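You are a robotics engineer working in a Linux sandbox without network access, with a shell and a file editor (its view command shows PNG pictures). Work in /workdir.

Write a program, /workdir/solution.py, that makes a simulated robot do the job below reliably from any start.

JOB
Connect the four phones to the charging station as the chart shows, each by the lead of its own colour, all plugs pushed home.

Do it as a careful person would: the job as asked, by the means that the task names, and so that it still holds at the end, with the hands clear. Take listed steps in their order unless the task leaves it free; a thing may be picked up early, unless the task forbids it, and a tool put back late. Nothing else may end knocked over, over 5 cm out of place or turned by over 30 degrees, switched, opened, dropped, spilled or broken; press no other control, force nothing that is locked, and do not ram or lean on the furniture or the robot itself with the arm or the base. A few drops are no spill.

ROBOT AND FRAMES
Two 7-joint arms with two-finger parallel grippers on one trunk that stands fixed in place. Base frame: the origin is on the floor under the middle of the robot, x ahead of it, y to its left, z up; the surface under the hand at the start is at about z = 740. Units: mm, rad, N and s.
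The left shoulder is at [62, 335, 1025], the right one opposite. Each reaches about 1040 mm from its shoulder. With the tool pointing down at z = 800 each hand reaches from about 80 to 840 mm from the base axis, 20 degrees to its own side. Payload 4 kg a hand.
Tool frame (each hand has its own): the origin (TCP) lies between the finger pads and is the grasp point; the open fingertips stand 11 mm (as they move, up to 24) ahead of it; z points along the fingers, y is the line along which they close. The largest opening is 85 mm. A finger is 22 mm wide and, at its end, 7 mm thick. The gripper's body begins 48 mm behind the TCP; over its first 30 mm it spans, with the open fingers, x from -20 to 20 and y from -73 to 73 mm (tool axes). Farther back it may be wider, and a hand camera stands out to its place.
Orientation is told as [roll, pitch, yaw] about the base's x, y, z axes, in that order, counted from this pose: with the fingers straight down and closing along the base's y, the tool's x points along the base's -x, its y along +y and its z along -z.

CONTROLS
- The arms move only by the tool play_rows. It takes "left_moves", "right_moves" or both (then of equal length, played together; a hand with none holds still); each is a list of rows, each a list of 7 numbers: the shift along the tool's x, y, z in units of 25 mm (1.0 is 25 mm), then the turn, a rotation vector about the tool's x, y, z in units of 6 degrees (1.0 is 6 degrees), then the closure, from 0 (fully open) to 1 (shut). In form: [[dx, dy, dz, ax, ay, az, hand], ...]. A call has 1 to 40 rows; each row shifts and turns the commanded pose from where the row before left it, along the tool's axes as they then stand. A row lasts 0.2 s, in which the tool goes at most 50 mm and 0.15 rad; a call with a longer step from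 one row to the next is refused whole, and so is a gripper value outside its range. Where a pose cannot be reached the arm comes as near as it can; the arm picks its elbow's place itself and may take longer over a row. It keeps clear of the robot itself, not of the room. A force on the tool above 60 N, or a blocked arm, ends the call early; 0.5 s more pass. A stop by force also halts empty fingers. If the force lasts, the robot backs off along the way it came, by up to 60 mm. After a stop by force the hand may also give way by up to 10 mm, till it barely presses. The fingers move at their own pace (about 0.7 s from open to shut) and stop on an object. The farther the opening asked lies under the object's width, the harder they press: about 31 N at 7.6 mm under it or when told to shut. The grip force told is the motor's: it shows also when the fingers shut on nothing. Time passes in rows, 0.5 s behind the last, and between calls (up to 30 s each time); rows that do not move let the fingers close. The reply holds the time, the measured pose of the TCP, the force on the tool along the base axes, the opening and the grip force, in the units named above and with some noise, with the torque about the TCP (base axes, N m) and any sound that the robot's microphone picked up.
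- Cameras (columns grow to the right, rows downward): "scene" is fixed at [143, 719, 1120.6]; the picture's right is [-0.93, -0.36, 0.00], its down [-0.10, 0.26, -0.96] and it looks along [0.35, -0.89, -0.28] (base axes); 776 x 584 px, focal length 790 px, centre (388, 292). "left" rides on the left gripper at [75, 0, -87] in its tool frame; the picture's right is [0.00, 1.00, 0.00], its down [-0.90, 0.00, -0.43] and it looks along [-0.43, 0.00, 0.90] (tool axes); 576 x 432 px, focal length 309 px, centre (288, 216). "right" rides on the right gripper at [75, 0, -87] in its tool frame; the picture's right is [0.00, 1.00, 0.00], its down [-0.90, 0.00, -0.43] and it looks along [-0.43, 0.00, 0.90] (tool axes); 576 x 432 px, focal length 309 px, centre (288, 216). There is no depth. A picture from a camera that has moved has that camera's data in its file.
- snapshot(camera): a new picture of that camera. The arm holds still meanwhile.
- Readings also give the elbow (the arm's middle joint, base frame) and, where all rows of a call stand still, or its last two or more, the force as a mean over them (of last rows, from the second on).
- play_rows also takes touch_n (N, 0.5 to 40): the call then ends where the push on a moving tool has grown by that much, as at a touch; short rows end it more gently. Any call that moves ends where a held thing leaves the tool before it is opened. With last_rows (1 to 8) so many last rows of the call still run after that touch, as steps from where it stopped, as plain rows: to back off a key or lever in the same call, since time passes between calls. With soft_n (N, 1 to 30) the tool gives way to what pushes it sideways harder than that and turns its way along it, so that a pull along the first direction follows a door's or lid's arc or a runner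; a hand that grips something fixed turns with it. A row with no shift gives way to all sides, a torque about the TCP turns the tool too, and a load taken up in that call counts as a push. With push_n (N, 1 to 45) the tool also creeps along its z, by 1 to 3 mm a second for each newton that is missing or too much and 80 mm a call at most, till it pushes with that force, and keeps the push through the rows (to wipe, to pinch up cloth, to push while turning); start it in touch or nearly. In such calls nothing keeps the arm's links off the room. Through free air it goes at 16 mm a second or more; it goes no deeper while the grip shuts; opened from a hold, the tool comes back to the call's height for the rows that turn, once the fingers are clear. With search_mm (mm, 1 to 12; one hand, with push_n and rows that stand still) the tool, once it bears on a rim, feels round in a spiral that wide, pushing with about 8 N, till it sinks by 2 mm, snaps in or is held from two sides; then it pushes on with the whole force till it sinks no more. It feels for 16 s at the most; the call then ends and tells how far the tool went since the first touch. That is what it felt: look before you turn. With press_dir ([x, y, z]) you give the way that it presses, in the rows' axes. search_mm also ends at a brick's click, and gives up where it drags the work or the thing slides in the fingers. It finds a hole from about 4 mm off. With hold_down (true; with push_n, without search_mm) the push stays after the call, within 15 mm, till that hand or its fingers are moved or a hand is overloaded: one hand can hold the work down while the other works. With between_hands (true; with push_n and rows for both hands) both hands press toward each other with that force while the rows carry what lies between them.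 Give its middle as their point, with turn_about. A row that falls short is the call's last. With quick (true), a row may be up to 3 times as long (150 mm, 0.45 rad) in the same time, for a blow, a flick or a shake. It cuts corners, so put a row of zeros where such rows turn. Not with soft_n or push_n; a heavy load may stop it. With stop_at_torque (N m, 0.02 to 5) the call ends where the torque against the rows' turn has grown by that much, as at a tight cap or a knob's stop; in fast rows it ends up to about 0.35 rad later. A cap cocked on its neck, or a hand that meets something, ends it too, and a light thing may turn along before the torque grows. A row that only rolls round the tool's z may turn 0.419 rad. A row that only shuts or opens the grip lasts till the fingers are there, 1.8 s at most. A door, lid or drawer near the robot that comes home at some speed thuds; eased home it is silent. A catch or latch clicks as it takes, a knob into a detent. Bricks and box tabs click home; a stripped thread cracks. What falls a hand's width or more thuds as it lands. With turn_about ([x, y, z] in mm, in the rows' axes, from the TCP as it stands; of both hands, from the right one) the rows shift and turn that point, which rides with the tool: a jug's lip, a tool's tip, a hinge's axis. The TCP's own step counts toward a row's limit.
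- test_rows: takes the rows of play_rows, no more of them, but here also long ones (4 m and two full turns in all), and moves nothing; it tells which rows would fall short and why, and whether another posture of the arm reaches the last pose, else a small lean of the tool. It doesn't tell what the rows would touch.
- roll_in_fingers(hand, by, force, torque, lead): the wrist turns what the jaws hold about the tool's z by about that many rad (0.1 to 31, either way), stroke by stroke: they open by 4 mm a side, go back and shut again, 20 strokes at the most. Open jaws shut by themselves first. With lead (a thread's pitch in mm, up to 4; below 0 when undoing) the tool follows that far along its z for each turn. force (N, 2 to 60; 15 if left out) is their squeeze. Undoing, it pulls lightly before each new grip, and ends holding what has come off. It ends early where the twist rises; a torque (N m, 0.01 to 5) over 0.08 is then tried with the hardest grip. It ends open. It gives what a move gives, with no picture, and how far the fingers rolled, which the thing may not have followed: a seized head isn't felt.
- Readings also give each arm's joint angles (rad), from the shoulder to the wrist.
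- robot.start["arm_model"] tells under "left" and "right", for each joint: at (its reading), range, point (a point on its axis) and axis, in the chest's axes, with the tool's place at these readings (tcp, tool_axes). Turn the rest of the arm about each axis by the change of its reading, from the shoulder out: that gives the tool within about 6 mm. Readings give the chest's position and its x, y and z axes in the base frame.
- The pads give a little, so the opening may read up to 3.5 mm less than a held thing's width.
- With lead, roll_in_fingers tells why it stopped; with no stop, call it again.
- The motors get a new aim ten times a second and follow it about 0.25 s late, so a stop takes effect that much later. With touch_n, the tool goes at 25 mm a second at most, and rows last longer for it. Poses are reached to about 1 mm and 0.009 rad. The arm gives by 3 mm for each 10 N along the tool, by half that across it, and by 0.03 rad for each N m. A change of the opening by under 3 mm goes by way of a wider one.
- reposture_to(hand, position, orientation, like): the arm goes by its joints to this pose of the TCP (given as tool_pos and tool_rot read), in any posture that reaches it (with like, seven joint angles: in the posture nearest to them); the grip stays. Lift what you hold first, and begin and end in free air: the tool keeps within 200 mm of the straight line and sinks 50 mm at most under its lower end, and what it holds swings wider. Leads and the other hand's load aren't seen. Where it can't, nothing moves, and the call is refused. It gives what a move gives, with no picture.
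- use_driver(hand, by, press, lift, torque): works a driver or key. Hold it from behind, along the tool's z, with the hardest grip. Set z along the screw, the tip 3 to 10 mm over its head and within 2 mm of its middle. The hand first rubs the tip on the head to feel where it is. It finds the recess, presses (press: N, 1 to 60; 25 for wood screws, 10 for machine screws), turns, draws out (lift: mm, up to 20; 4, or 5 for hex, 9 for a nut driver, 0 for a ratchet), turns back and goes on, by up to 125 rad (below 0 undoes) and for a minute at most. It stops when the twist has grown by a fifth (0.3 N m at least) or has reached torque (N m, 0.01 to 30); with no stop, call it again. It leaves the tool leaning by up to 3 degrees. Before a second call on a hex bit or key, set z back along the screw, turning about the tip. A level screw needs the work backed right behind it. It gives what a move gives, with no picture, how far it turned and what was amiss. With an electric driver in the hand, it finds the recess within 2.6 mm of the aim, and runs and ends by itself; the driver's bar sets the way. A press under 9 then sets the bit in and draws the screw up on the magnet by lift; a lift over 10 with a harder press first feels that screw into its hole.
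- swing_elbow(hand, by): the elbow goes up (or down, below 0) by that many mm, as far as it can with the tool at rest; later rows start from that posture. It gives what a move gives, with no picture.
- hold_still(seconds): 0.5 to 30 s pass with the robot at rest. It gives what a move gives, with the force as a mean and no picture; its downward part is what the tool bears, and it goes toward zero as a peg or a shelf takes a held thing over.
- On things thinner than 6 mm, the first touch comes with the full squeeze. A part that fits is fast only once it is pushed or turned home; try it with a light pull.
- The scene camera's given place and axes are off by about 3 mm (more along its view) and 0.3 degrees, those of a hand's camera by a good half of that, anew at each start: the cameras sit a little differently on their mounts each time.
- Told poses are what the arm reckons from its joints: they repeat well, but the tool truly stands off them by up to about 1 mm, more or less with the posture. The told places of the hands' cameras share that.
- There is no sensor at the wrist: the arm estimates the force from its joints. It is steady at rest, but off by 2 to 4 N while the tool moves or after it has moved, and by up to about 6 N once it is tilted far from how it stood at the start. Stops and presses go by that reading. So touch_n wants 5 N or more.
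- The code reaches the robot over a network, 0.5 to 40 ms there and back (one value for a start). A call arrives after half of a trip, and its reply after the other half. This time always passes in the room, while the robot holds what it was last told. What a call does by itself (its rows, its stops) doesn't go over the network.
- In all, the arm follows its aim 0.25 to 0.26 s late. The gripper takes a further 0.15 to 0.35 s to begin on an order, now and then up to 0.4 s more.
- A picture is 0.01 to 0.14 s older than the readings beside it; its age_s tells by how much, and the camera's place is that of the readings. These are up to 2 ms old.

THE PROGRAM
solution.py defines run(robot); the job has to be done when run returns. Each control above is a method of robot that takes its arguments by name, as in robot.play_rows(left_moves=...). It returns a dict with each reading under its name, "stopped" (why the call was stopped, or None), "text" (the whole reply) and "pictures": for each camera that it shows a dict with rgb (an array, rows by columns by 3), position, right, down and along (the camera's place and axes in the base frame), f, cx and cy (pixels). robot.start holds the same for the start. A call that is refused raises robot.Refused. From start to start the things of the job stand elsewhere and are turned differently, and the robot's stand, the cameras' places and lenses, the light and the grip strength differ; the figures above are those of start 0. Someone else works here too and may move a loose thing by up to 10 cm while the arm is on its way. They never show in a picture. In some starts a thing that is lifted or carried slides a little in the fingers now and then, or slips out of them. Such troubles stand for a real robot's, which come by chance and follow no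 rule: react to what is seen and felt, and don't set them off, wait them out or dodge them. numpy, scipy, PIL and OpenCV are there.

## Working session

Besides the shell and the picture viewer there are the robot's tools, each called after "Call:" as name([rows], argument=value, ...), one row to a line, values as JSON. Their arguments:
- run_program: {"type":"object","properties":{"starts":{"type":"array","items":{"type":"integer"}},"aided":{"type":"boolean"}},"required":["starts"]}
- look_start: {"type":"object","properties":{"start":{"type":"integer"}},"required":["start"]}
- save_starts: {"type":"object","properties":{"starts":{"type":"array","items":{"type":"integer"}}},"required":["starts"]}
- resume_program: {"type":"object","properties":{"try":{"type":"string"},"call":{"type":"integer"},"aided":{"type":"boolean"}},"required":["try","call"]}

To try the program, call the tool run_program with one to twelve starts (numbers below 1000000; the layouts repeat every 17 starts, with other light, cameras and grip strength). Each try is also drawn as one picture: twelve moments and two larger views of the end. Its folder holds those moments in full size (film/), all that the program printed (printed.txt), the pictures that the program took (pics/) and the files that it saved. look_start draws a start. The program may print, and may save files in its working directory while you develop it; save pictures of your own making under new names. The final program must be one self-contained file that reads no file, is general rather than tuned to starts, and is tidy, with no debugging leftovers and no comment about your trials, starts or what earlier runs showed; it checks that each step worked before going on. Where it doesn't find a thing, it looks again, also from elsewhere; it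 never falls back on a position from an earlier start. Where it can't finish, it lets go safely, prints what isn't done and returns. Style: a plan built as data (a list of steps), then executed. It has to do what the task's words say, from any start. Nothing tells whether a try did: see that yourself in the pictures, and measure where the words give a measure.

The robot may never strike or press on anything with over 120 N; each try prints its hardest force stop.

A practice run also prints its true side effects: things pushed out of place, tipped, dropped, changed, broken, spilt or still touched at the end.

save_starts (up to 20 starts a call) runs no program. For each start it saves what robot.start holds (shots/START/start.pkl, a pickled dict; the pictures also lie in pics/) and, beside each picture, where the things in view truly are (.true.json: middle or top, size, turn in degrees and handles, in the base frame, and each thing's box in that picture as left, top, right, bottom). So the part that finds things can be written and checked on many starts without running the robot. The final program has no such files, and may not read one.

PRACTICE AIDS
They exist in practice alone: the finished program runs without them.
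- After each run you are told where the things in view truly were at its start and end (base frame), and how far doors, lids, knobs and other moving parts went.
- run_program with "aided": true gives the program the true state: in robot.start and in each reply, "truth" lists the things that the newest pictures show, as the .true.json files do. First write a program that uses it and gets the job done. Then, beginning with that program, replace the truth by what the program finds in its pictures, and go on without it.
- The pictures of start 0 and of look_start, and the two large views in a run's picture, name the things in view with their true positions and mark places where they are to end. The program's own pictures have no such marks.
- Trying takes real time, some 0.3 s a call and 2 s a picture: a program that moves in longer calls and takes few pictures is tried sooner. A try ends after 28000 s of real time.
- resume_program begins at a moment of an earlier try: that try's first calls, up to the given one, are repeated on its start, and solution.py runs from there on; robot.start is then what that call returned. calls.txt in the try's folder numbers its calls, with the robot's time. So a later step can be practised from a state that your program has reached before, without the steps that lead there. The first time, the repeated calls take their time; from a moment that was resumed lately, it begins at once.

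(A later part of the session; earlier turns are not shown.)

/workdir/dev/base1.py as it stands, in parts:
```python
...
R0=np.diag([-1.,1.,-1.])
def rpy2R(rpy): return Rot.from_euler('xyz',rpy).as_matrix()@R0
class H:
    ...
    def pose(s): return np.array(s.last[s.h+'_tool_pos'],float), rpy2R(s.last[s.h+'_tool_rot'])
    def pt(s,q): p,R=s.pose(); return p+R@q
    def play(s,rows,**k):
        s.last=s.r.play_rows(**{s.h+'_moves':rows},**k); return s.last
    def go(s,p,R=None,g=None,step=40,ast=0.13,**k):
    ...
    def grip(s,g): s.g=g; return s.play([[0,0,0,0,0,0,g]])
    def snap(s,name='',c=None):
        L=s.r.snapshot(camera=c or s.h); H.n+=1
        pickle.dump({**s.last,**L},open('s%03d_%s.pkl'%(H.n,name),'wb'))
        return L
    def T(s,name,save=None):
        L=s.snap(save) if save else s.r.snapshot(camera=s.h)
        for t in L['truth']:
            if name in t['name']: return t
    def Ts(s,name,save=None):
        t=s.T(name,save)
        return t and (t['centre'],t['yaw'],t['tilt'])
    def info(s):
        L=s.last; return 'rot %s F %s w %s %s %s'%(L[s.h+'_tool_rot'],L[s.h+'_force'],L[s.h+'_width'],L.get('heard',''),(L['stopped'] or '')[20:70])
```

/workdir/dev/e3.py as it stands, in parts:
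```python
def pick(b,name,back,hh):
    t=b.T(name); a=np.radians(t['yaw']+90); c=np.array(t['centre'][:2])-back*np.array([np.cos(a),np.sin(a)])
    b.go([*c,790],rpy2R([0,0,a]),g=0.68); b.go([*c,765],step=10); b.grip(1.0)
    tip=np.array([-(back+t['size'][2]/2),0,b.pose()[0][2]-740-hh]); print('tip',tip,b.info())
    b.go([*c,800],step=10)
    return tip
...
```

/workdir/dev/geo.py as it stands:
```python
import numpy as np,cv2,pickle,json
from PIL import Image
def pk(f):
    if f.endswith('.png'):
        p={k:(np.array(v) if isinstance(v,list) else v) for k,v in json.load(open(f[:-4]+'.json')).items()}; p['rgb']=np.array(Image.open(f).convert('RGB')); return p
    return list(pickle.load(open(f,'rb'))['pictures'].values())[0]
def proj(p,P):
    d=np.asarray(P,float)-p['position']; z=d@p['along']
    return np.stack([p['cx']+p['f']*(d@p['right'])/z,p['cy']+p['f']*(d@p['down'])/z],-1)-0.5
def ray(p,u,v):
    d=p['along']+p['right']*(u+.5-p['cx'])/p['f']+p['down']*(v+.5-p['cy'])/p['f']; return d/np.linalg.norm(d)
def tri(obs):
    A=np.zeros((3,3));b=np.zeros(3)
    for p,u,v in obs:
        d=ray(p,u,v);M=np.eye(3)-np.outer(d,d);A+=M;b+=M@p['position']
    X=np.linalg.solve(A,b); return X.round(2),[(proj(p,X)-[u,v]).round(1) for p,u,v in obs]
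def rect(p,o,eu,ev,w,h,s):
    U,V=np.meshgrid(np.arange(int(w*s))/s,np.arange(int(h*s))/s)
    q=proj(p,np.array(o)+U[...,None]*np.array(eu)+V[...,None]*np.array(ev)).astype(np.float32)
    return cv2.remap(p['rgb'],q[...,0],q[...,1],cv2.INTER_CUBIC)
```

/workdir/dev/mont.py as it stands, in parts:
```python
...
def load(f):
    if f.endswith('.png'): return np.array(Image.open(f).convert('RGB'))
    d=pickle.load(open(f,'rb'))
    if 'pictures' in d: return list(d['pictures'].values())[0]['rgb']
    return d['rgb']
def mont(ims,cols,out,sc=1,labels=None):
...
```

Call:
run_program(starts=[0], aided=true)

```text
start 0: the program ran to its end; ended at 163 s after 205 calls; force stops 0; side effects: ct green lead slim is still touched; picture: runs/005_start0/film.png
truly, at the start (base frame, mm): red lead middle [375.0, -122.0, 742.0]; wide red plug middle [491.0, -90.0, 744.0], turned -99.0 degrees; slim red plug middle [473.0, -188.0, 743.0], turned -99.0 degrees; green lead middle [466.0, 214.0, 742.0]; wide green plug middle [584.0, 196.0, 744.0], turned -123.0 degrees; slim green plug middle [529.0, 113.0, 743.0], turned -124.0 degrees; yellow lead middle [360.0, -202.0, 743.0]; wide yellow plug middle [459.0, -136.0, 744.0], turned -81.0 degrees; slim yellow plug middle [474.0, -235.0, 743.0], turned -81.0 degrees; blue lead middle [409.0, 49.0, 742.0]; wide blue plug middle [528.0, 50.0, 744.0], turned -114.0 degrees; slim blue plug middle [486.0, -41.0, 743.0], turned -114.0 degrees; return label middle [568.0, -455.0, 815.0], turned -90.0 degrees; green cased phone middle [646.0, 63.0, 771.0], turned -90.0 degrees; red cased phone middle [646.0, 143.0, 771.0], turned -90.0 degrees; slim charger middle [420.0, -405.0, 748.0], turned 0.0 degrees
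truly, at the end (base frame, mm): red lead middle [423.0, -84.0, 749.0]; wide red plug middle [566.0, -33.0, 774.0], turned -90.0 degrees; slim red plug middle [475.0, -189.0, 743.0], turned -110.0 degrees; green lead middle [466.0, 135.0, 748.0]; wide green plug middle [584.0, 194.0, 744.0], turned -91.0 degrees; slim green plug middle [559.0, 63.0, 770.0], turned -90.0 degrees; yellow lead middle [360.0, -199.0, 743.0]; wide yellow plug middle [459.0, -135.0, 745.0], turned -86.0 degrees; slim yellow plug middle [474.0, -235.0, 743.0], turned -81.0 degrees; blue lead middle [409.0, 49.0, 742.0]; wide blue plug middle [528.0, 50.0, 744.0], turned -114.0 degrees; slim blue plug middle [486.0, -41.0, 743.0], turned -114.0 degrees; green cased phone middle [637.0, 63.0, 771.0], turned -90.0 degrees; red cased phone middle [646.0, 143.0, 771.0], turned -90.0 degrees; yellow cased phone middle [646.0, -193.0, 771.0], turned -90.0 degrees; return label middle [568.0, -455.0, 815.0], turned -90.0 degrees
e [-2.77  0.33  0.44] then [ 1.52 -0.14  0.43] rot [0.0, 0.008, -0.002] F [-4.0, -0.2, -0.5] w 12.0   ([562.0, 63.0, 770.0], -90.0, 92)
(0, -1) pre [-1.97  0.21 -1.76] then [-0.2  -0.49  0.1 ] rot [-0.002, 0.0, -0.002] F [-0.2, -1.0, 3.7] w 12.0  ft hand): the force on the tool changed by as much ([560.0, 63.0, 770.0], -90.0, 93)
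(1, 0) pre [-2.24  1.01 -0.24] then [ 1.53  1.11 -0.06] rot [-0.002, 0.003, -0.002] F [-1.8, -0.8, 2.4] w 12.0  ft hand): the force on the tool changed by as much ([562.0, 64.0, 770.0], -90.0, 93)
(-1, 0) pre [-2.04 -1.16  0.66] then [ 1.03 -1.26  0.24] rot [-0.001, 0.003, -0.002] F [-1.1, -0.9, 1.5] w 12.0  ft hand): the force on the tool changed by as much ([561.0, 62.0, 770.0], -90.0, 93)
(0, 2) pre [-2.34  0.41  2.36] then [ 1.75 -0.13  0.37] rot [-0.002, 0.011, -0.004] F [-4.8, -0.4, 0.4] w 12.0   ([562.0, 63.0, 770.0], -90.0, 92)
(0, -2) pre [-2.09  0.06 -2.58] then [-0.1   0.44 -0.1 ] rot [-0.001, 0.0, -0.002] F [-0.6, -1.4, 2.6] w 12.0  ft hand): the force on the tool changed by as much ([560.0, 63.0, 770.0], -90.0, 93)
(2, 0) pre [-2.04  2.21  0.56] then [ 1.3   1.61 -0.19] rot [-0.002, 0.009, -0.002] F [-5.5, -0.5, 2.9] w 12.0   ([562.0, 65.0, 770.0], -90.0, 93)
(-2, 0) pre [-2.14 -2.29  0.06] then [ 1.   -2.31 -0.39] rot [-0.001, 0.009, -0.004] F [-5.4, -0.8, 0.7] w 12.0   ([561.0, 61.0, 770.0], -90.0, 93)
0 [-0.29  0.11  0.02] rot [-0.002, 0.004, -0.002] F [-0.2, -1.5, 2.3] w 12.0  
2 [ 0.94  0.01 -0.15] rot [-0.002, 0.007, -0.002] F [-2.2, -0.4, 0.4] w 12.0  
4 [1.84 0.06 0.15] rot [0.0, 0.007, -0.002] F [-4.4, 1.0, 1.5] w 12.0  
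6 [ 2.88  0.09 -0.01] rot [-0.002, 0.01, -0.003] F [-6.1, 1.0, 1.9] w 12.0  
8 [ 3.33  0.09 -0.05] rot [-0.002, 0.012, -0.003] F [-7.9, 1.2, 2.7] w 12.0  
10 [ 4.04 -0.08 -0.03] rot [0.0, 0.016, -0.004] F [-9.2, 2.1, 3.8] w 12.0  
12 [7.49 0.2  0.01] rot [0.002, 0.014, -0.002] F [-9.3, 1.8, 3.5] w 12.0 snap 
([567.0, 63.0, 770.0], -90.0, 93) ([646.0, 63.0, 771.0], -90.0, 0)
8 [7.49 0.21 0.1 ] rot [-0.002, 0.005, -0.002] F [-2.5, -0.4, 0.6] w 12.0  
6 [6.96 0.41 0.16] rot [-0.003, 0.002, -0.001] F [1.5, 0.0, 0.7] w 12.0  
4 [ 4.26  0.53 -0.04] rot [-0.002, 0.002, -0.001] F [1.9, -1.4, 0.9] w 12.0  
2 [ 2.26 -0.07  0.16] rot [-0.002, 0.002, -0.001] F [0.8, 0.4, 1.2] w 12.0  
0 [0.46 0.13 0.26] rot [-0.002, 0.002, -0.001] F [2.7, -0.8, -1.4] w 12.0  
-2 [-1.74  0.53 -0.04] rot [-0.002, 0.002, -0.001] F [1.4, -0.4, -0.2] w 12.0  
([559.0, 63.0, 770.0], -90.0, 93) ([637.0, 63.0, 771.0], -90.0, 0)
```

```bash
cd /workdir; head -50 runs/005_start0/printed.txt | cut -c1-200
```

```text
tip [-25.5   0.   21.4] rot [0.004, 0.0, -0.154] F [2.2, -0.9, 2.8] w 16.1  
  gap 20 [-0.56 -0.89 -0.45]
  gap 12 [-0.46 -0.79  0.45]
  gap 7 [ 0.24  0.61 -0.85]
  gap 4 [-0.76  0.21  0.25]
  gap 2 [ 0.46 -0.29  0.08]
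(0, 0) pre [-1.54 -0.29  0.08] then [ 2.06 -0.3   1.05] rot [0.0, 0.002, 0.0] F [-2.3, -0.8, 1.3] w 16.1  ft hand): the force on the tool changed by as much ([559.0, -33.0, 774.0], -90.0, 90)
(0, 1) pre [-1.9  0.7  1.2] then [ 1.79 -0.26  0.77] rot [0.002, 0.005, 0.0] F [-4.5, -0.6, 1.3] w 16.1   ([559.0, -33.0, 774.0], -90.0, 90)
(0, -1) pre [-1.94 -0.1  -0.55] then [ 0.5 -0.4  0.5] rot [0.0, 0.0, 0.0] F [-0.8, -0.4, 3.6] w 16.1  ft hand): the force on the tool changed by as much ([558.0, -33.0, 774.0], -90.0, 90)
(1, 0) pre [-2.24  0.6  -0.05] then [2.49 0.44 0.67] rot [0.002, 0.005, 0.0] F [-3.7, 0.4, 2.7] w 16.1   ([560.0, -33.0, 774.0], -90.0, 90)
(-1, 0) pre [-2.04 -1.3  -0.55] then [ 1.06 -0.7   0.55] rot [0.0, 0.002, 0.0] F [-1.1, -1.0, 1.1] w 16.1  ft hand): the force on the tool changed by as much ([558.0, -34.0, 774.0], -90.0, 90)
(0, 2) pre [-2.64 -0.4   1.75] then [ 1.85 -0.36  0.72] rot [0.002, 0.007, 0.0] F [-4.3, -0.8, -1.3] w 16.1   ([559.0, -34.0, 774.0], -90.0, 90)
(0, -2) pre [-2.14 -0.8  -1.65] then [ 1.2 -0.3  0.2] rot [0.0, 0.0, 0.0] F [-1.7, -1.1, 2.9] w 16.1  ft hand): the force on the tool changed by as much ([559.0, -33.0, 774.0], -90.0, 91)
(2, 0) pre [-1.84  1.8  -0.05] then [0.35 2.14 0.02] rot [0.002, 0.007, 0.0] F [-4.0, 0.5, 2.8] w 16.1   ([558.0, -31.0, 774.0], -90.0, 91)
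(-2, 0) pre [-1.74 -1.9   0.45] then [ 0.51 -2.31 -0.63] rot [0.002, 0.009, -0.002] F [-4.7, -0.1, 2.2] w 16.1   ([558.0, -35.0, 773.0], -90.0, 91)
0 [-0.14  1.    0.25] rot [0.0, 0.002, 0.0] F [0.6, -2.3, -0.4] w 16.1  
2 [1.54 0.4  0.22] rot [0.0, 0.003, 0.0] F [-1.4, -1.0, 1.4] w 16.1  
4 [2.54 0.4  0.02] rot [0.0, 0.003, 0.0] F [-2.3, 0.4, 2.4] w 16.1  
6 [ 3.35 -0.08  0.22] rot [0.001, 0.007, 0.0] F [-6.0, 0.1, 2.5] w 16.1  
8 [3.91 0.02 0.17] rot [0.001, 0.009, 0.0] F [-7.8, 1.3, 3.0] w 16.1  
10 [ 4.74 -0.06  0.2 ] rot [0.004, 0.012, -0.002] F [-11.5, 2.2, 4.4] w 16.1  
12 [5.3  0.01 0.35] rot [0.003, 0.014, -0.002] F [-13.0, 1.3, 4.2] w 16.1  
14 [ 9.24 -0.09  0.3 ] rot [0.003, 0.012, -0.002] F [-8.9, 2.1, 3.1] w 16.1 snap 
16 [ 9.3  -0.19  0.35] rot [0.003, 0.014, -0.002] F [-11.0, 2.6, 4.6] w 16.1  
([567.0, -33.0, 774.0], -90.0, 90)
12 [ 9.31 -0.16  0.37] rot [0.002, 0.009, 0.0] F [-5.9, 1.6, 2.7] w 16.1  
10 [ 9.34 -0.1   0.42] rot [0.0, 0.003, 0.0] F [-1.9, 0.8, 0.7] w 16.1  
8 [ 9.3  -0.04  0.4 ] rot [-0.002, 0.0, 0.0] F [3.3, -1.5, -0.3] w 16.1  
6 [ 9.21 -0.09  0.43] rot [-0.004, -0.005, 0.0] F [6.6, -3.6, -1.9] w 16.1  
4 [ 9.15 -0.06  0.48] rot [-0.003, -0.007, 0.0] F [8.3, -3.9, -2.5] w 16.1  
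2 [7.79 0.64 0.33] rot [-0.003, -0.009, 0.0] F [10.3, -3.1, -2.5] w 16.1  
[9.14 0.11 0.4 ] rot [0.003, 0.012, -0.002] F [-7.5, 1.7, 3.7] w 16.1  
([566.0, -33.0, 774.0], -90.0, 91)
tip [-21.    0.   22.2] rot [0.002, 0.002, -0.593] F [1.0, -1.8, 1.0] w 12.0  
  gap 20 [ 0.57 -1.36  0.06]
  gap 12 [ 0.57 -1.2   0.36]
  gap 7 [-0.73 -0.26 -0.24]
  gap 4 [0.67 0.14 0.56]
  gap 2 [-0.53 -0.36 -1.14]
(0, 0) pre [-2.53 -0.36 -1.14] then [-0.49  0.24  0.01] rot [0.002, -0.005, 0.0] F [0.5, 0.3, 2.9] w 12.0  ft hand): the force on the tool changed by as much ([560.0, 63.0, 770.0], -90.0, 93)
(0, 1) pre [-2.77  0.33  0.44] then [ 1.52 -0.14  0.43] rot [0.0, 0.008, -0.002] F [-4.0, -0.2, -0.5] w 12.0   ([562.0, 63.0, 770.0], -90.0, 92)
(0, -1) pre [-1.97  0.21 -1.76] then [-0.2  -0.49  0.1 ] rot [-0.002, 0.0, -0.002] F [-0.2, -1.0, 3.7] w 12.0  ft hand): the force on the tool changed by as much ([560.0, 63.0, 770.0], -90.0, 93)
(1, 0) pre [-2.24  1.01 -0.24] then [ 1.53  1.11 -0.06] rot [-0.002, 0.003, -0.002] F [-1.8, -0.8, 2.4] w 12.0  ft hand): the force on the tool changed by as much ([562.0, 64.0, 770.0], -90.0, 93)
(-1, 0) pre [-2.04 -1.16  0.66] then [ 1.03 -1.26  0.24] rot [-0.001, 0.003, -0.002] F [-1.1, -0.9, 1.5] w 12.0  ft hand): the force on the tool changed by as much ([561.0, 62.0, 770.0], -90.0, 93)
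(0, 2) pre [-2.34  0.41  2.36] then [ 1.75 -0.13  0.37] rot [-0.002, 0.011, -0.004] F [-4.8, -0.4, 0.4] w 12.0   ([562.0, 63.0, 770.0], -90.0, 92)
(0, -2) pre [-2.09  0.06 -2.58] then [-0.1   0.44 -0.1 ] rot [-0.001, 0.0, -0.002] F [-0.6, -1.4, 2.6] w 12.0  ft hand): the force on the tool changed by as much ([560.0, 63.0, 770.0], -90.0, 93)
(2, 0) pre [-2.04  2.21  0.56] then [ 1.3   1.61 -0.19] rot [-0.002, 0.009, -0.002] F [-5.5, -0.5, 2.9] w 12.0   ([562.0, 65.0, 770.0], -90.0, 93)
(-2, 0) pre [-2.14 -2.29  0.06] then [ 1.   -2.31 -0.39] rot [-0.001, 0.009, -0.004] F [-5.4, -0.8, 0.7] w 12.0   ([561.0, 61.0, 770.0], -90.0, 93)
0 [-0.29  0.11  0.02] rot [-0.002, 0.004, -0.002] F [-0.2, -1.5, 2.3] w 12.0  
2 [ 0.94  0.01 -0.15] rot [-0.002, 0.007, -0.002] F [-2.2, -0.4, 0.4] w 12.0  
```

```bash
cd /workdir; python3 - <<'EOF'
s=open('dev/e3.py').read()
s=s[:s.index('def run')]
s+='''
def test(b,p,yaw):
    rv=Rot.from_matrix(b.cR.T@rpy2R([0,0,yaw])).as_rotvec()
    row=[*map(float,b.cR.T@(np.array(p)-b.cp)/25),*map(float,np.degrees(rv)/6),b.g]
    return b.r.test_rows(**{b.h+'_moves':[row]})
def strial(b,name,tip,port,offs):
    for dy,dz in offs:
        P=port+[0,dy,dz]
        b.go(P-[12,0,0]-R0@tip,R0,step=15); b.go(P-[1,0,0]-R0@tip,R0,step=5)
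        t0=b.last['t']
        L=b.play([[0,0,0,0,0,0,1]]*3,push_n=8,search_mm=4,press_dir=[-1,0,0],turn_about=list(map(float,tip)))
        print((dy,dz),'%.1f'%(L['t']-t0),b.pt(tip)-port,b.info(),b.Ts(name),L.get('the left tool went since the first touch'))
        b.cp,b.cR=b.pose()
        b.go(b.cp-[15,0,0],step=5)
def run(robot):
    b=H(robot,'left'); r=H(robot,'right')
    r.go([400,-450,1090])
    print(test(b,[600,336,765],-0.6))
    print(test(b,[600,336,765],-1.6))
    print(test(b,[600,0,765],0))
    b.go([480,-65,900])
    for x in (330,450,600):
      for y in (350,200,50,-100,-200):
        print(x,y,''.join('.' if 'short' in test(b,[x,y,765],np.radians(a))['text'] else 'o' for a in range(-120,1,15)))
    tip=pick(b,'wide red',8,4)
    port=np.array([575,-33,773.5])
    strial(b,'wide red',tip,port,[(0,0),(2.5,0),(-2.5,0),(0,3.5),(0,-3.5),(2.5,2.5)])
    b.go([480,-65,800],R0,step=15);b.go([480,-65,766],step=15);b.grip(0.7);b.go([480,-65,850])
    b.go([520,100,850])
    tip=pick(b,'slim green',6,3.3)
    port=np.array([576,63,770.])
    strial(b,'slim green',tip,port,[(0,0),(2.5,0),(-2.5,0),(0,3.5),(0,-3.5),(2.5,2.5)])
'''
open('dev/e4.py','w').write(s)
EOF
cat dev/base1.py dev/e4.py > solution.py
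```

```text
(no output)
```

Call:
run_program(starts=[0], aided=true)

```text
start 0: the program ran to its end; ended at 197 s after 215 calls; force stops 0; side effects: ct green lead slim is still touched; picture: runs/006_start0/film.png
truly, at the start (base frame, mm): red lead middle [375.0, -122.0, 742.0]; wide red plug middle [491.0, -90.0, 744.0], turned -99.0 degrees; slim red plug middle [473.0, -188.0, 743.0], turned -99.0 degrees; green lead middle [466.0, 214.0, 742.0]; wide green plug middle [584.0, 196.0, 744.0], turned -123.0 degrees; slim green plug middle [529.0, 113.0, 743.0], turned -124.0 degrees; yellow lead middle [360.0, -202.0, 743.0]; wide yellow plug middle [459.0, -136.0, 744.0], turned -81.0 degrees; slim yellow plug middle [474.0, -235.0, 743.0], turned -81.0 degrees; blue lead middle [409.0, 49.0, 742.0]; wide blue plug middle [528.0, 50.0, 744.0], turned -114.0 degrees; slim blue plug middle [486.0, -41.0, 743.0], turned -114.0 degrees; return label middle [568.0, -455.0, 815.0], turned -90.0 degrees; green cased phone middle [646.0, 63.0, 771.0], turned -90.0 degrees; red cased phone middle [646.0, 143.0, 771.0], turned -90.0 degrees; slim charger middle [420.0, -405.0, 748.0], turned 0.0 degrees
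truly, at the end (base frame, mm): red lead middle [378.0, -99.0, 742.0]; wide red plug middle [487.0, -65.0, 744.0], turned -96.0 degrees; slim red plug middle [475.0, -188.0, 743.0], turned -115.0 degrees; green lead middle [467.0, 131.0, 752.0]; wide green plug middle [585.0, 194.0, 744.0], turned -90.0 degrees; slim green plug middle [558.0, 58.0, 784.0], turned -90.0 degrees; yellow lead middle [360.0, -200.0, 743.0]; wide yellow plug middle [459.0, -135.0, 744.0], turned -84.0 degrees; slim yellow plug middle [474.0, -235.0, 743.0], turned -81.0 degrees; blue lead middle [409.0, 50.0, 742.0]; wide blue plug middle [528.0, 50.0, 744.0], turned -114.0 degrees; slim blue plug middle [488.0, -35.0, 743.0], turned -109.0 degrees; green cased phone middle [637.0, 59.0, 779.0], turned -88.0 degrees; red cased phone middle [646.0, 143.0, 771.0], turned -90.0 degrees; yellow cased phone middle [646.0, -193.0, 771.0], turned -90.0 degrees; return label middle [568.0, -455.0, 815.0], turned -90.0 degrees
330 -100 .oooooooo
330 -200 ..ooooooo
450 350 ....ooooo
450 200 ...oooooo
450 50 ..ooooooo
450 -100 ...oooooo
450 -200 ...oooooo
600 350 .....oooo
600 200 .....oooo
600 50 ....ooooo
600 -100 .....oooo
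600 -200 .........
tip [-25.5   0.   20.7] rot [0.002, -0.003, -0.154] F [1.8, 0.1, 3.2] w 16.1  
(0, 0) 10.8 [8.23 0.6  0.3 ] rot [0.0, 0.008, 0.0] F [-2.3, 0.9, 2.5] w 16.1 snap ft hand): it sank and bears again, or is held from ([566.0, -33.0, 774.0], -90.0, 89) [5.5, 0.9, 0.0]
(2.5, 0) 6.7 [6.37 0.01 0.3 ] rot [0.009, 0.016, -0.003] F [-0.6, -0.4, 1.2] w 16.1  ft hand): it sank and bears again, or is held from ([564.0, -33.0, 774.0], -90.0, 89) [5.6, -1.5, 0.3]
(-2.5, 0) 11.0 [5.36 0.46 0.97] rot [-0.002, 0.021, -0.012] F [-0.8, -2.3, 0.4] w 16.1  ft hand): it sank and bears again, or is held from ([562.0, -32.0, 774.0], -91.0, 92) [4.8, 3.5, 1.4]
(0, 3.5) 7.5 [ 5.44 -0.17  1.72] rot [0.004, 0.003, 0.002] F [0.3, -0.7, 1.8] w 16.1  ft hand): it sank and bears again, or is held from ([562.0, -33.0, 774.0], -90.0, 91) [2.3, 0.0, -0.3]
(0, -3.5) 16.3 [5.89 0.46 1.88] rot [-0.021, 0.005, -0.012] F [0.7, 0.2, 2.3] w 16.1  ft hand): it sank and bears again, or is held from ([563.0, -32.0, 774.0], -91.0, 90) [4.8, 1.9, 5.5]
(2.5, 2.5) 7.7 [ 7.07 -0.02  1.89] rot [0.005, 0.016, -0.005] F [0.5, -0.7, 2.3] w 16.1  ft hand): it sank and bears again, or is held from ([564.0, -33.0, 774.0], -90.0, 90) [6.0, -2.2, -0.5]
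tip [-21.    0.   21.9] rot [0.0, 0.002, -0.591] F [-1.4, 0.4, 2.3] w 12.0  
(0, 0) 12.1 [ 4.72 -0.46  3.53] rot [0.009, 0.008, 0.002] F [-0.3, -0.3, 1.7] w 12.0 snap ft hand): it sank and bears again, or is held from ([566.0, 63.0, 774.0], -90.0, 90) [3.7, -0.7, 3.3]
(2.5, 0) 18.3 [ 6.32 -0.41  6.44] rot [0.087, 0.007, 0.014] F [-5.6, 7.2, 1.5] w 12.0   ([567.0, 62.0, 777.0], -89.0, 90) [1.4, -3.3, 6.2]
(-2.5, 0) 2.4 [ 6.13 -0.31  0.27] rot [-0.073, -0.01, -0.043] F [1.3, -0.1, -1.3] w 12.0  ft hand): it sank and bears again, or is held from ([567.0, 63.0, 771.0], -92.0, 91) [6.0, 3.0, -1.3]
(0, 3.5) 17.7 [ 6.5  -0.25  6.41] rot [-0.016, 0.009, -0.005] F [-8.1, -0.4, -0.3] w 12.0   ([568.0, 63.0, 777.0], -90.0, 90) [0.3, 0.7, 3.3]
(0, -3.5) 8.6 [6.24 1.08 3.66] rot [-0.014, 0.007, -0.01] F [0.3, -1.6, -0.8] w 12.0  ft hand): it sank and bears again, or is held from ([567.0, 64.0, 774.0], -91.0, 90) [4.5, 0.9, 3.6]
(2.5, 2.5) 16.5 [ 6.29 -3.4  11.62] rot [0.03, 0.014, 0.002] F [-7.0, 0.5, 0.1] w 12.0   ([567.0, 60.0, 782.0], -90.0, 89) [0.0, -5.4, 8.4]
```

```bash
cd /workdir; head -8 runs/006_start0/printed.txt | cut -c1-900
```

```text
{'stopped': None, 'text': 'every row is in reach', 'every row is in reach': '', 'truth': [{'name': 'red lead', 'centre': [375.0, -122.0, 742.0], 'corners': [[319.0, -149.0, 742.0], [451.0, -185.0, 743.0], [467.0, -86.0, 744.0], [338.0, -73.0, 742.0]], 'top_z': 744.0}, {'name': 'wide red plug', 'centre': [491.0, -90.0, 744.0], 'size': [16.0, 8.0, 35.0], 'yaw': -99.0, 'tilt': 90, 'foot_top_z': [740.0, 748.0]}, {'name': 'slim red plug', 'centre': [473.0, -188.0, 743.0], 'size': [12.0, 7.0, 30.0], 'yaw': -99.0, 'tilt': 90, 'foot_top_z': [740.0, 747.0]}, {'name': 'green lead', 'centre': [466.0, 214.0, 742.0], 'corners': [[403.0, 220.0, 742.0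], [510.0, 125.0, 743.0], [564.0, 210.0, 744.0], [444.0, 270.0, 742.0]], 'top_z': 744.0}, {'name': 'wide green plug', 'centre': [584.0, 196.0, 744.0], 'size': [16.0, 8.0, 35.0], 'yaw': -123.0, 'tilt': 90, 'foot_top_z': [740.0, 748.0]}, {'name': 'slim green
{'stopped': None, 'text': 'left hand would fall short: row 1 (row 1: joint 6, 7 at its end (1 is at the shoulder); short by 134.0 mm and 0.524 rad; another posture of the arm reaches the last pose)', 'left hand would fall short': 'row 1 (row 1: joint 6, 7 at its end (1 is at the shoulder); short by 134.0 mm and 0.524 rad; another posture of the arm reaches the last pose)', 'truth': [{'name': 'red lead', 'centre': [375.0, -122.0, 742.0], 'corners': [[319.0, -149.0, 742.0], [451.0, -185.0, 743.0], [467.0, -86.0, 744.0], [338.0, -73.0, 742.0]], 'top_z': 744.0}, {'name': 'wide red plug', 'centre': [491.0, -90.0, 744.0], 'size': [16.0, 8.0, 35.0], 'yaw': -99.0, 'tilt': 90, 'foot_top_z': [740.0, 748.0]}, {'name': 'slim red plug', 'centre': [473.0, -188.0, 743.0], 'size': [12.0, 7.0, 30.0], 'yaw': -99.0, 'tilt': 90, 'foot_top_z': [740.0, 747.0]}, {'name': 'green lead', 'centre': [466.0, 214.0, 
{'stopped': None, 'text': 'every row is in reach', 'every row is in reach': '', 'truth': [{'name': 'red lead', 'centre': [375.0, -122.0, 742.0], 'corners': [[319.0, -149.0, 742.0], [451.0, -185.0, 743.0], [467.0, -86.0, 744.0], [338.0, -73.0, 742.0]], 'top_z': 744.0}, {'name': 'wide red plug', 'centre': [491.0, -90.0, 744.0], 'size': [16.0, 8.0, 35.0], 'yaw': -99.0, 'tilt': 90, 'foot_top_z': [740.0, 748.0]}, {'name': 'slim red plug', 'centre': [473.0, -188.0, 743.0], 'size': [12.0, 7.0, 30.0], 'yaw': -99.0, 'tilt': 90, 'foot_top_z': [740.0, 747.0]}, {'name': 'green lead', 'centre': [466.0, 214.0, 742.0], 'corners': [[403.0, 220.0, 742.0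], [510.0, 125.0, 743.0], [564.0, 210.0, 744.0], [444.0, 270.0, 742.0]], 'top_z': 744.0}, {'name': 'wide green plug', 'centre': [584.0, 196.0, 744.0], 'size': [16.0, 8.0, 35.0], 'yaw': -123.0, 'tilt': 90, 'foot_top_z': [740.0, 748.0]}, {'name': 'slim green
330 350 ...oooooo
330 200 .oooooooo
330 50 .oooooooo
330 -100 .oooooooo
330 -200 ..ooooooo
```

```bash
cd /workdir; cat > /tmp/a.py <<'EOF'
import sys; sys.path.insert(0,'dev')
from geo import *; from mont import mont
from base1 import *
ims=[]
for i in range(17):
    d=pickle.load(open(f'shots/{i}/start.pkl','rb'))
    for h in ('left','right'):
        p=d['pictures'][h]; R=rpy2R(d[h+'_tool_rot']); t=np.array(d[h+'_tool_pos'])
        if h=='left' or i<3: print(i,h,R.T@(p['position']-t),(R.T@p['along']).round(3).tolist(),(R.T@p['right']).round(3).tolist(),p['f'],p['cx'],p['cy'],p['rgb'].shape)
        if h=='left' and i<16: ims.append(p['rgb'])
mont(ims,4,'v/a.png',0.8)
EOF
python3 /tmp/a.py
```

```text
0 left [ 75.3  -0.2 -86.9] [-0.43, 0.001, 0.903] [0.002, 1.0, -0.0] 308.7 288.0 216.0 (432, 576, 3)
0 right [ 75.2    0.98 -87.7 ] [-0.43, 0.001, 0.903] [0.002, 1.0, -0.0] 308.7 288.0 216.0 (432, 576, 3)
1 left [ 75.4   -0.35 -86.8 ] [-0.43, -0.0, 0.903] [0.0, 1.0, 0.001] 308.7 288.0 216.0 (432, 576, 3)
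1 right [ 75.62   0.58 -87.85] [-0.429, -0.0, 0.903] [0.002, 1.0, 0.001] 308.7 288.0 216.0 (432, 576, 3)
2 left [ 74.7   -0.05 -86.7 ] [-0.431, 0.0, 0.902] [0.001, 1.0, -0.0] 308.7 288.0 216.0 (432, 576, 3)
2 right [ 75.35  -0.55 -87.7 ] [-0.43, 0.001, 0.903] [0.001, 1.0, -0.001] 308.7 288.0 216.0 (432, 576, 3)
3 left [ 75.15  -0.35 -87.1 ] [-0.428, 0.001, 0.904] [-0.001, 1.0, -0.001] 308.7 288.0 216.0 (432, 576, 3)
4 left [ 74.93  -0.55 -86.75] [-0.431, -0.0, 0.902] [-0.002, 1.0, -0.0] 308.7 288.0 216.0 (432, 576, 3)
5 left [ 74.8    0.52 -86.7 ] [-0.431, 0.001, 0.902] [-0.001, 1.0, -0.002] 308.7 288.0 216.0 (432, 576, 3)
6 left [ 75.5    0.38 -86.7 ] [-0.43, 0.001, 0.903] [-0.0, 1.0, -0.002] 308.7 288.0 216.0 (432, 576, 3)
7 left [ 75.5   -0.35 -86.7 ] [-0.43, -0.001, 0.903] [0.001, 1.0, 0.001] 308.7 288.0 216.0 (432, 576, 3)
8 left [ 75.3  -0.4 -86.9] [-0.429, -0.002, 0.903] [-0.0, 1.0, 0.002] 308.7 288.0 216.0 (432, 576, 3)
9 left [ 75.55   0.34 -86.7 ] [-0.43, 0.0, 0.903] [0.001, 1.0, 0.0] 308.7 288.0 216.0 (432, 576, 3)
10 left [ 75.4   -0.52 -86.8 ] [-0.43, -0.0, 0.903] [-0.001, 1.0, -0.0] 308.7 288.0 216.0 (432, 576, 3)
11 left [ 75.33   0.3  -86.95] [-0.431, -0.001, 0.902] [-0.0, 1.0, 0.001] 308.7 288.0 216.0 (432, 576, 3)
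12 left [ 75.4    0.45 -87.1 ] [-0.433, -0.002, 0.901] [-0.001, 1.0, 0.002] 308.7 288.0 216.0 (432, 576, 3)
13 left [ 74.7  -0.4 -86.8] [-0.432, 0.0, 0.902] [0.002, 1.0, 0.001] 308.7 288.0 216.0 (432, 576, 3)
14 left [ 74.4   -0.05 -87.  ] [-0.43, 0.0, 0.903] [0.001, 1.0, 0.0] 308.7 288.0 216.0 (432, 576, 3)
15 left [ 74.7    0.44 -86.8 ] [-0.43, 0.0, 0.903] [-0.001, 1.0, -0.001] 308.7 288.0 216.0 (432, 576, 3)
16 left [ 74.63  -0.02 -87.05] [-0.43, 0.001, 0.903] [0.001, 1.0, -0.0] 308.7 288.0 216.0 (432, 576, 3)
```

View /workdir/v/a.png

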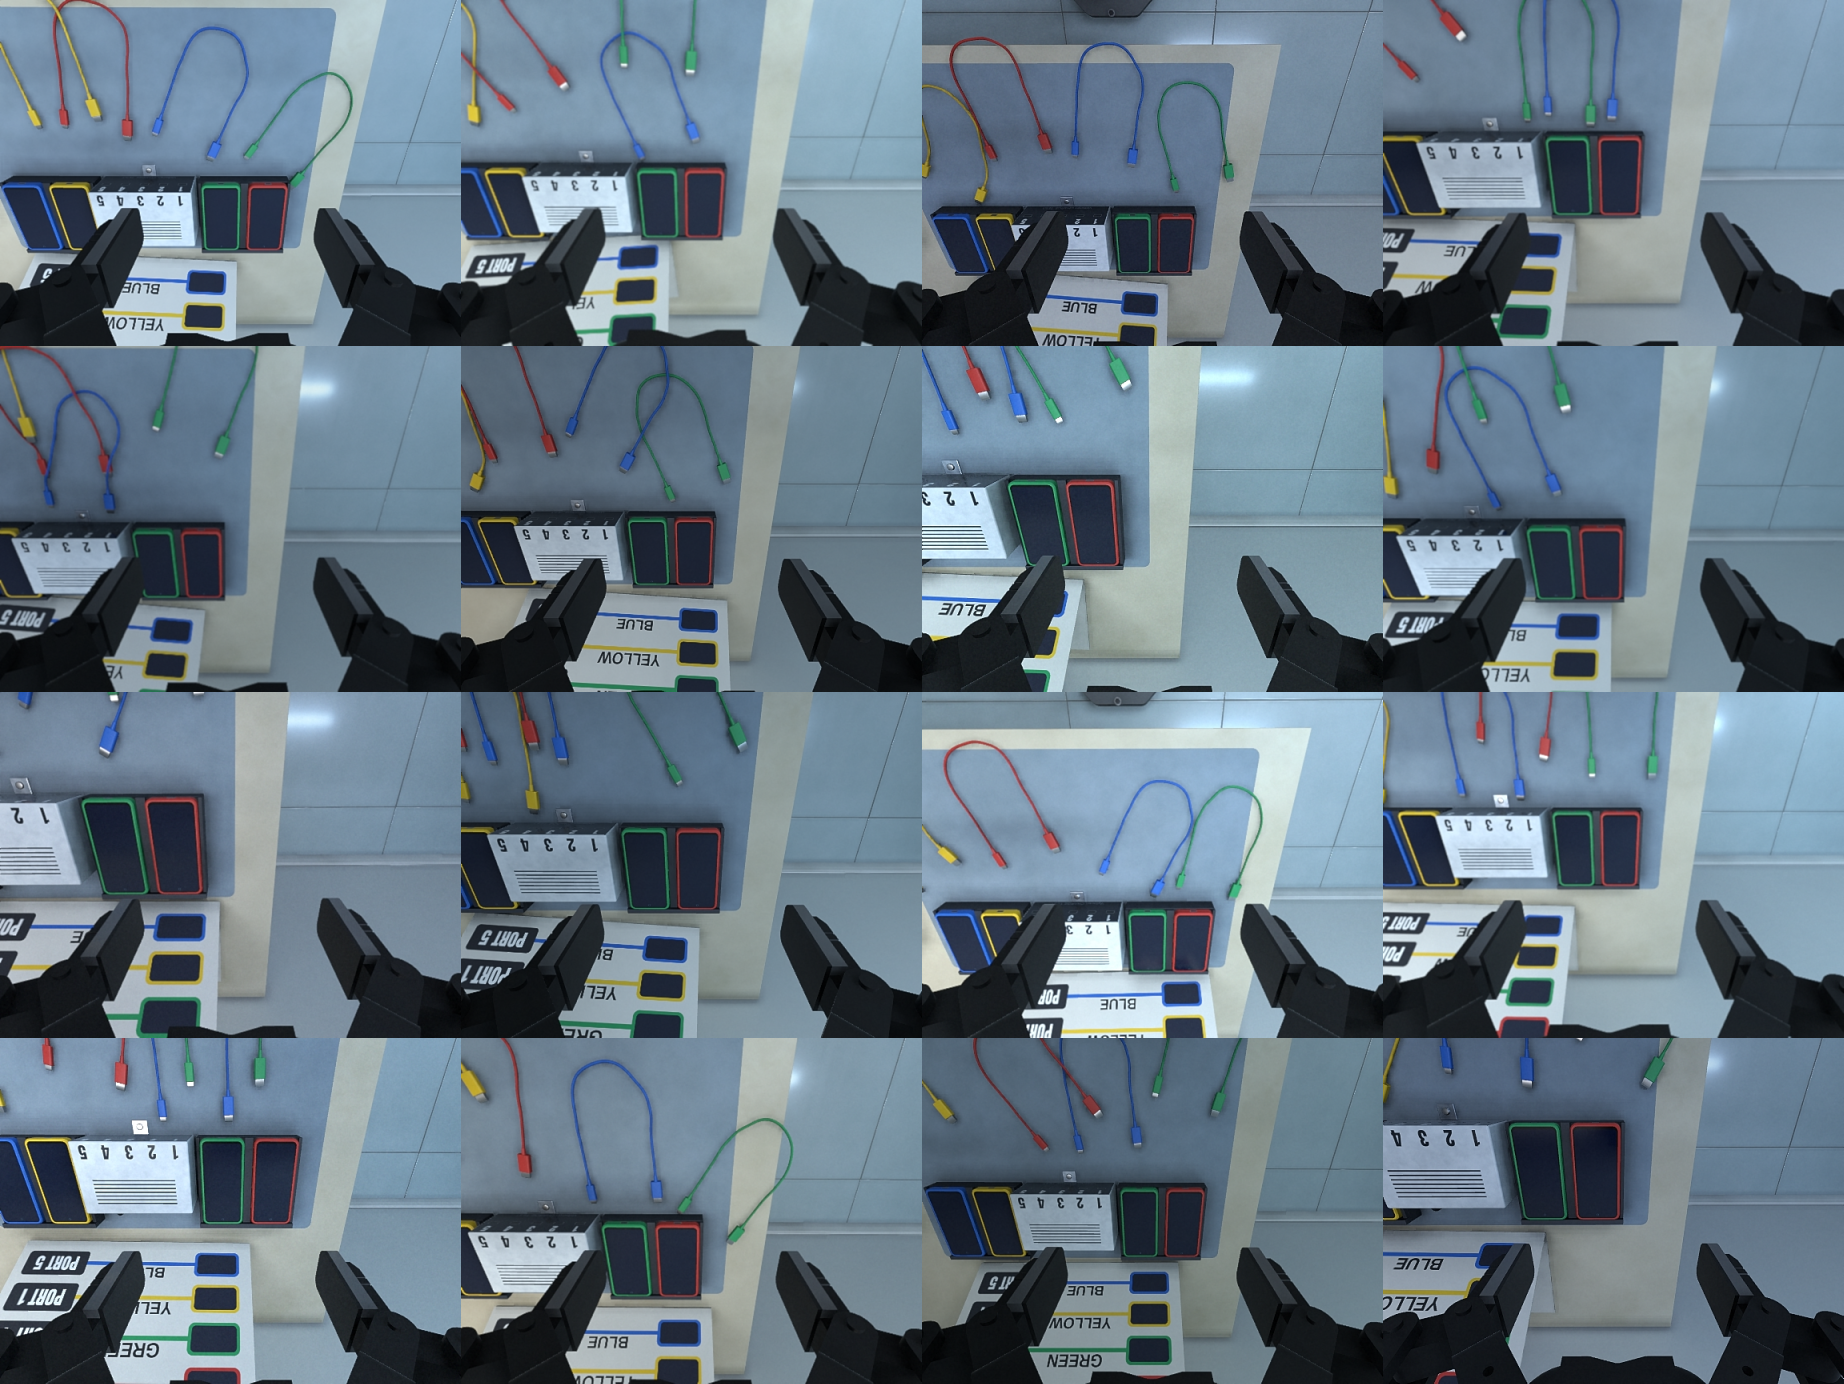

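```bash
cd /workdir; cat > dev/e5.py <<'EOF'
CAM=np.array([75,0,-87.])
def camto(b,c,pitch,yaw=0,g=None):
    R=rpy2R([0,pitch,yaw]); b.go(np.array(c)-R@CAM,R,g=g)
def run(robot):
    A={'left':H(robot,'left'),'right':H(robot,'right')}
    T={t['name']:t for t in robot.start['truth']}
    for c,o in (('green',128),('red',208),('yellow',-128),('blue',-208)):
        if c+' cased phone' in T: t=T[c+' cased phone']; fx=t['centre'][0]-70; yc=t['centre'][1]-o
    sg={'left':1,'right':-1}
    def park(h): A[h].go([400,sg[h]*420,1000],R0,g=0)
    def over(tag):
        for h in A: camto(A[h],[fx-110,yc+sg[h]*150,1080],0.25,g=0)
        T={}
        for h in A:
            for t in A[h].snap('over_'+h)['truth']: T[t['name']]=t
        return T
    T=over('0')
    park('left'); b=A['right']
    camto(b,[fx-150,yc,1050],-0.9); b.snap('chart1')
    camto(b,[fx-20,yc-100,1000],-0.7); b.snap('chart2')
    camto(b,[fx-150,yc,900],-0.35); b.snap('ports_right')
    camto(b,[fx-150,yc-168,900],-0.35); b.snap('socks_right')
    camto(b,[fx-250,yc-100,930],0); b.snap('fingers_right')
    park('right'); b=A['left']
    camto(b,[fx-150,yc,900],-0.35); b.snap('ports_left')
    camto(b,[fx-150,yc+168,900],-0.35); b.snap('socks_left')
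    camto(b,[fx-250,yc+100,930],0); b.snap('fingers_left')
    if SURVEY: return
    port={'red':2,'green':4,'yellow':1,'blue':5}; ph={'green':128,'red':208,'yellow':-128,'blue':-208}
    todo=[(k,c) for c in port for k in ('wide','slim')]
    while todo:
        T=over('x')
        print(' | '.join(f"{n[:-5]} {t['centre'][0]-fx:.0f},{t['centre'][1]-yc:.0f} {t['yaw']+90:.0f} t{t['tilt']-90} {t['foot_top_z'][0]-740:.0f}-{t['foot_top_z'][1]-740:.0f}" for n,t in T.items() if 'plug' in n and tuple(n.split()[:2]) in todo))
        todo=[x for x in todo if '%s %s plug'%x in T]
        k,c=max(todo,key=lambda x:T['%s %s plug'%x]['centre'][0]); todo.remove((k,c)); name=f'{k} {c}'
        t=T[name+' plug']
        P=np.array([fx-1,yc+(3-port[c])*32,773.7]) if k=='wide' else np.array([fx,yc+ph[c],770.])
        far=lambda h:max(np.hypot(q[0]-62,q[1]-335*sg[h]) for q in (P,t['centre']))
        h=min(A,key=far); b=A[h]; park('left' if h=='right' else 'right')
        a=np.radians((t['yaw']+180)%180-90); back=8 if k=='wide' else 6
        g=np.array(t['centre'][:2])-back*np.array([np.cos(a),np.sin(a)])
        camto(b,[*(g-10*np.array([np.cos(a),np.sin(a)])),935],0,a,g=0.0); b.snap('nadir_'+k+'_'+c)
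        b.go([*g,830],g=0.69 if k=='wide' else 0.74); b.go([*g,790]); b.snap('pre_'+k+'_'+c)
        b.go([*g,775],step=10); b.go([*g,764.5],step=3,touch_n=8); b.grip(1.0)
        tip=np.array([-(back+t['size'][2]/2),0,b.pose()[0][2]-740-(4 if k=='wide' else 3.3)]); print(name,h,'far',int(far(h)),'tip',tip,b.info())
        b.snap('grip_'+k+'_'+c)
        b.go([*g,815],step=15)
        W=P-[14,0,0]-R0@tip
        b.go([W[0]-10,W[1],815],R0,step=20); b.go(W,step=15); print('  ',b.Ts(name,'aim_'+k+'_'+c))
        b.go(P+[5,0,0]-R0@tip,step=3); d=b.pt(tip)-P; print('   probe',d,b.info()); b.snap('probe_'+k+'_'+c)
        b.go(P+[18 if k=='wide' else 14,0,0]-R0@tip,step=2); d=b.pt(tip)-P; print('   push',d,b.info())
        b.go(b.cp+[b.pose()[0][0]-b.cp[0]+1,0,0],step=3); b.grip(0.72 if k=='wide' else 0.77)
        b.go(b.cp+[-3,0,45],step=15); print('  ',b.Ts(name,'done_'+k+'_'+c))
        b.go(b.cp+[0,0,80])
    T=over('x')
EOF
(cat dev/base1.py dev/e5.py; echo "SURVEY=False") > solution.py
```

```text
(no output)
```

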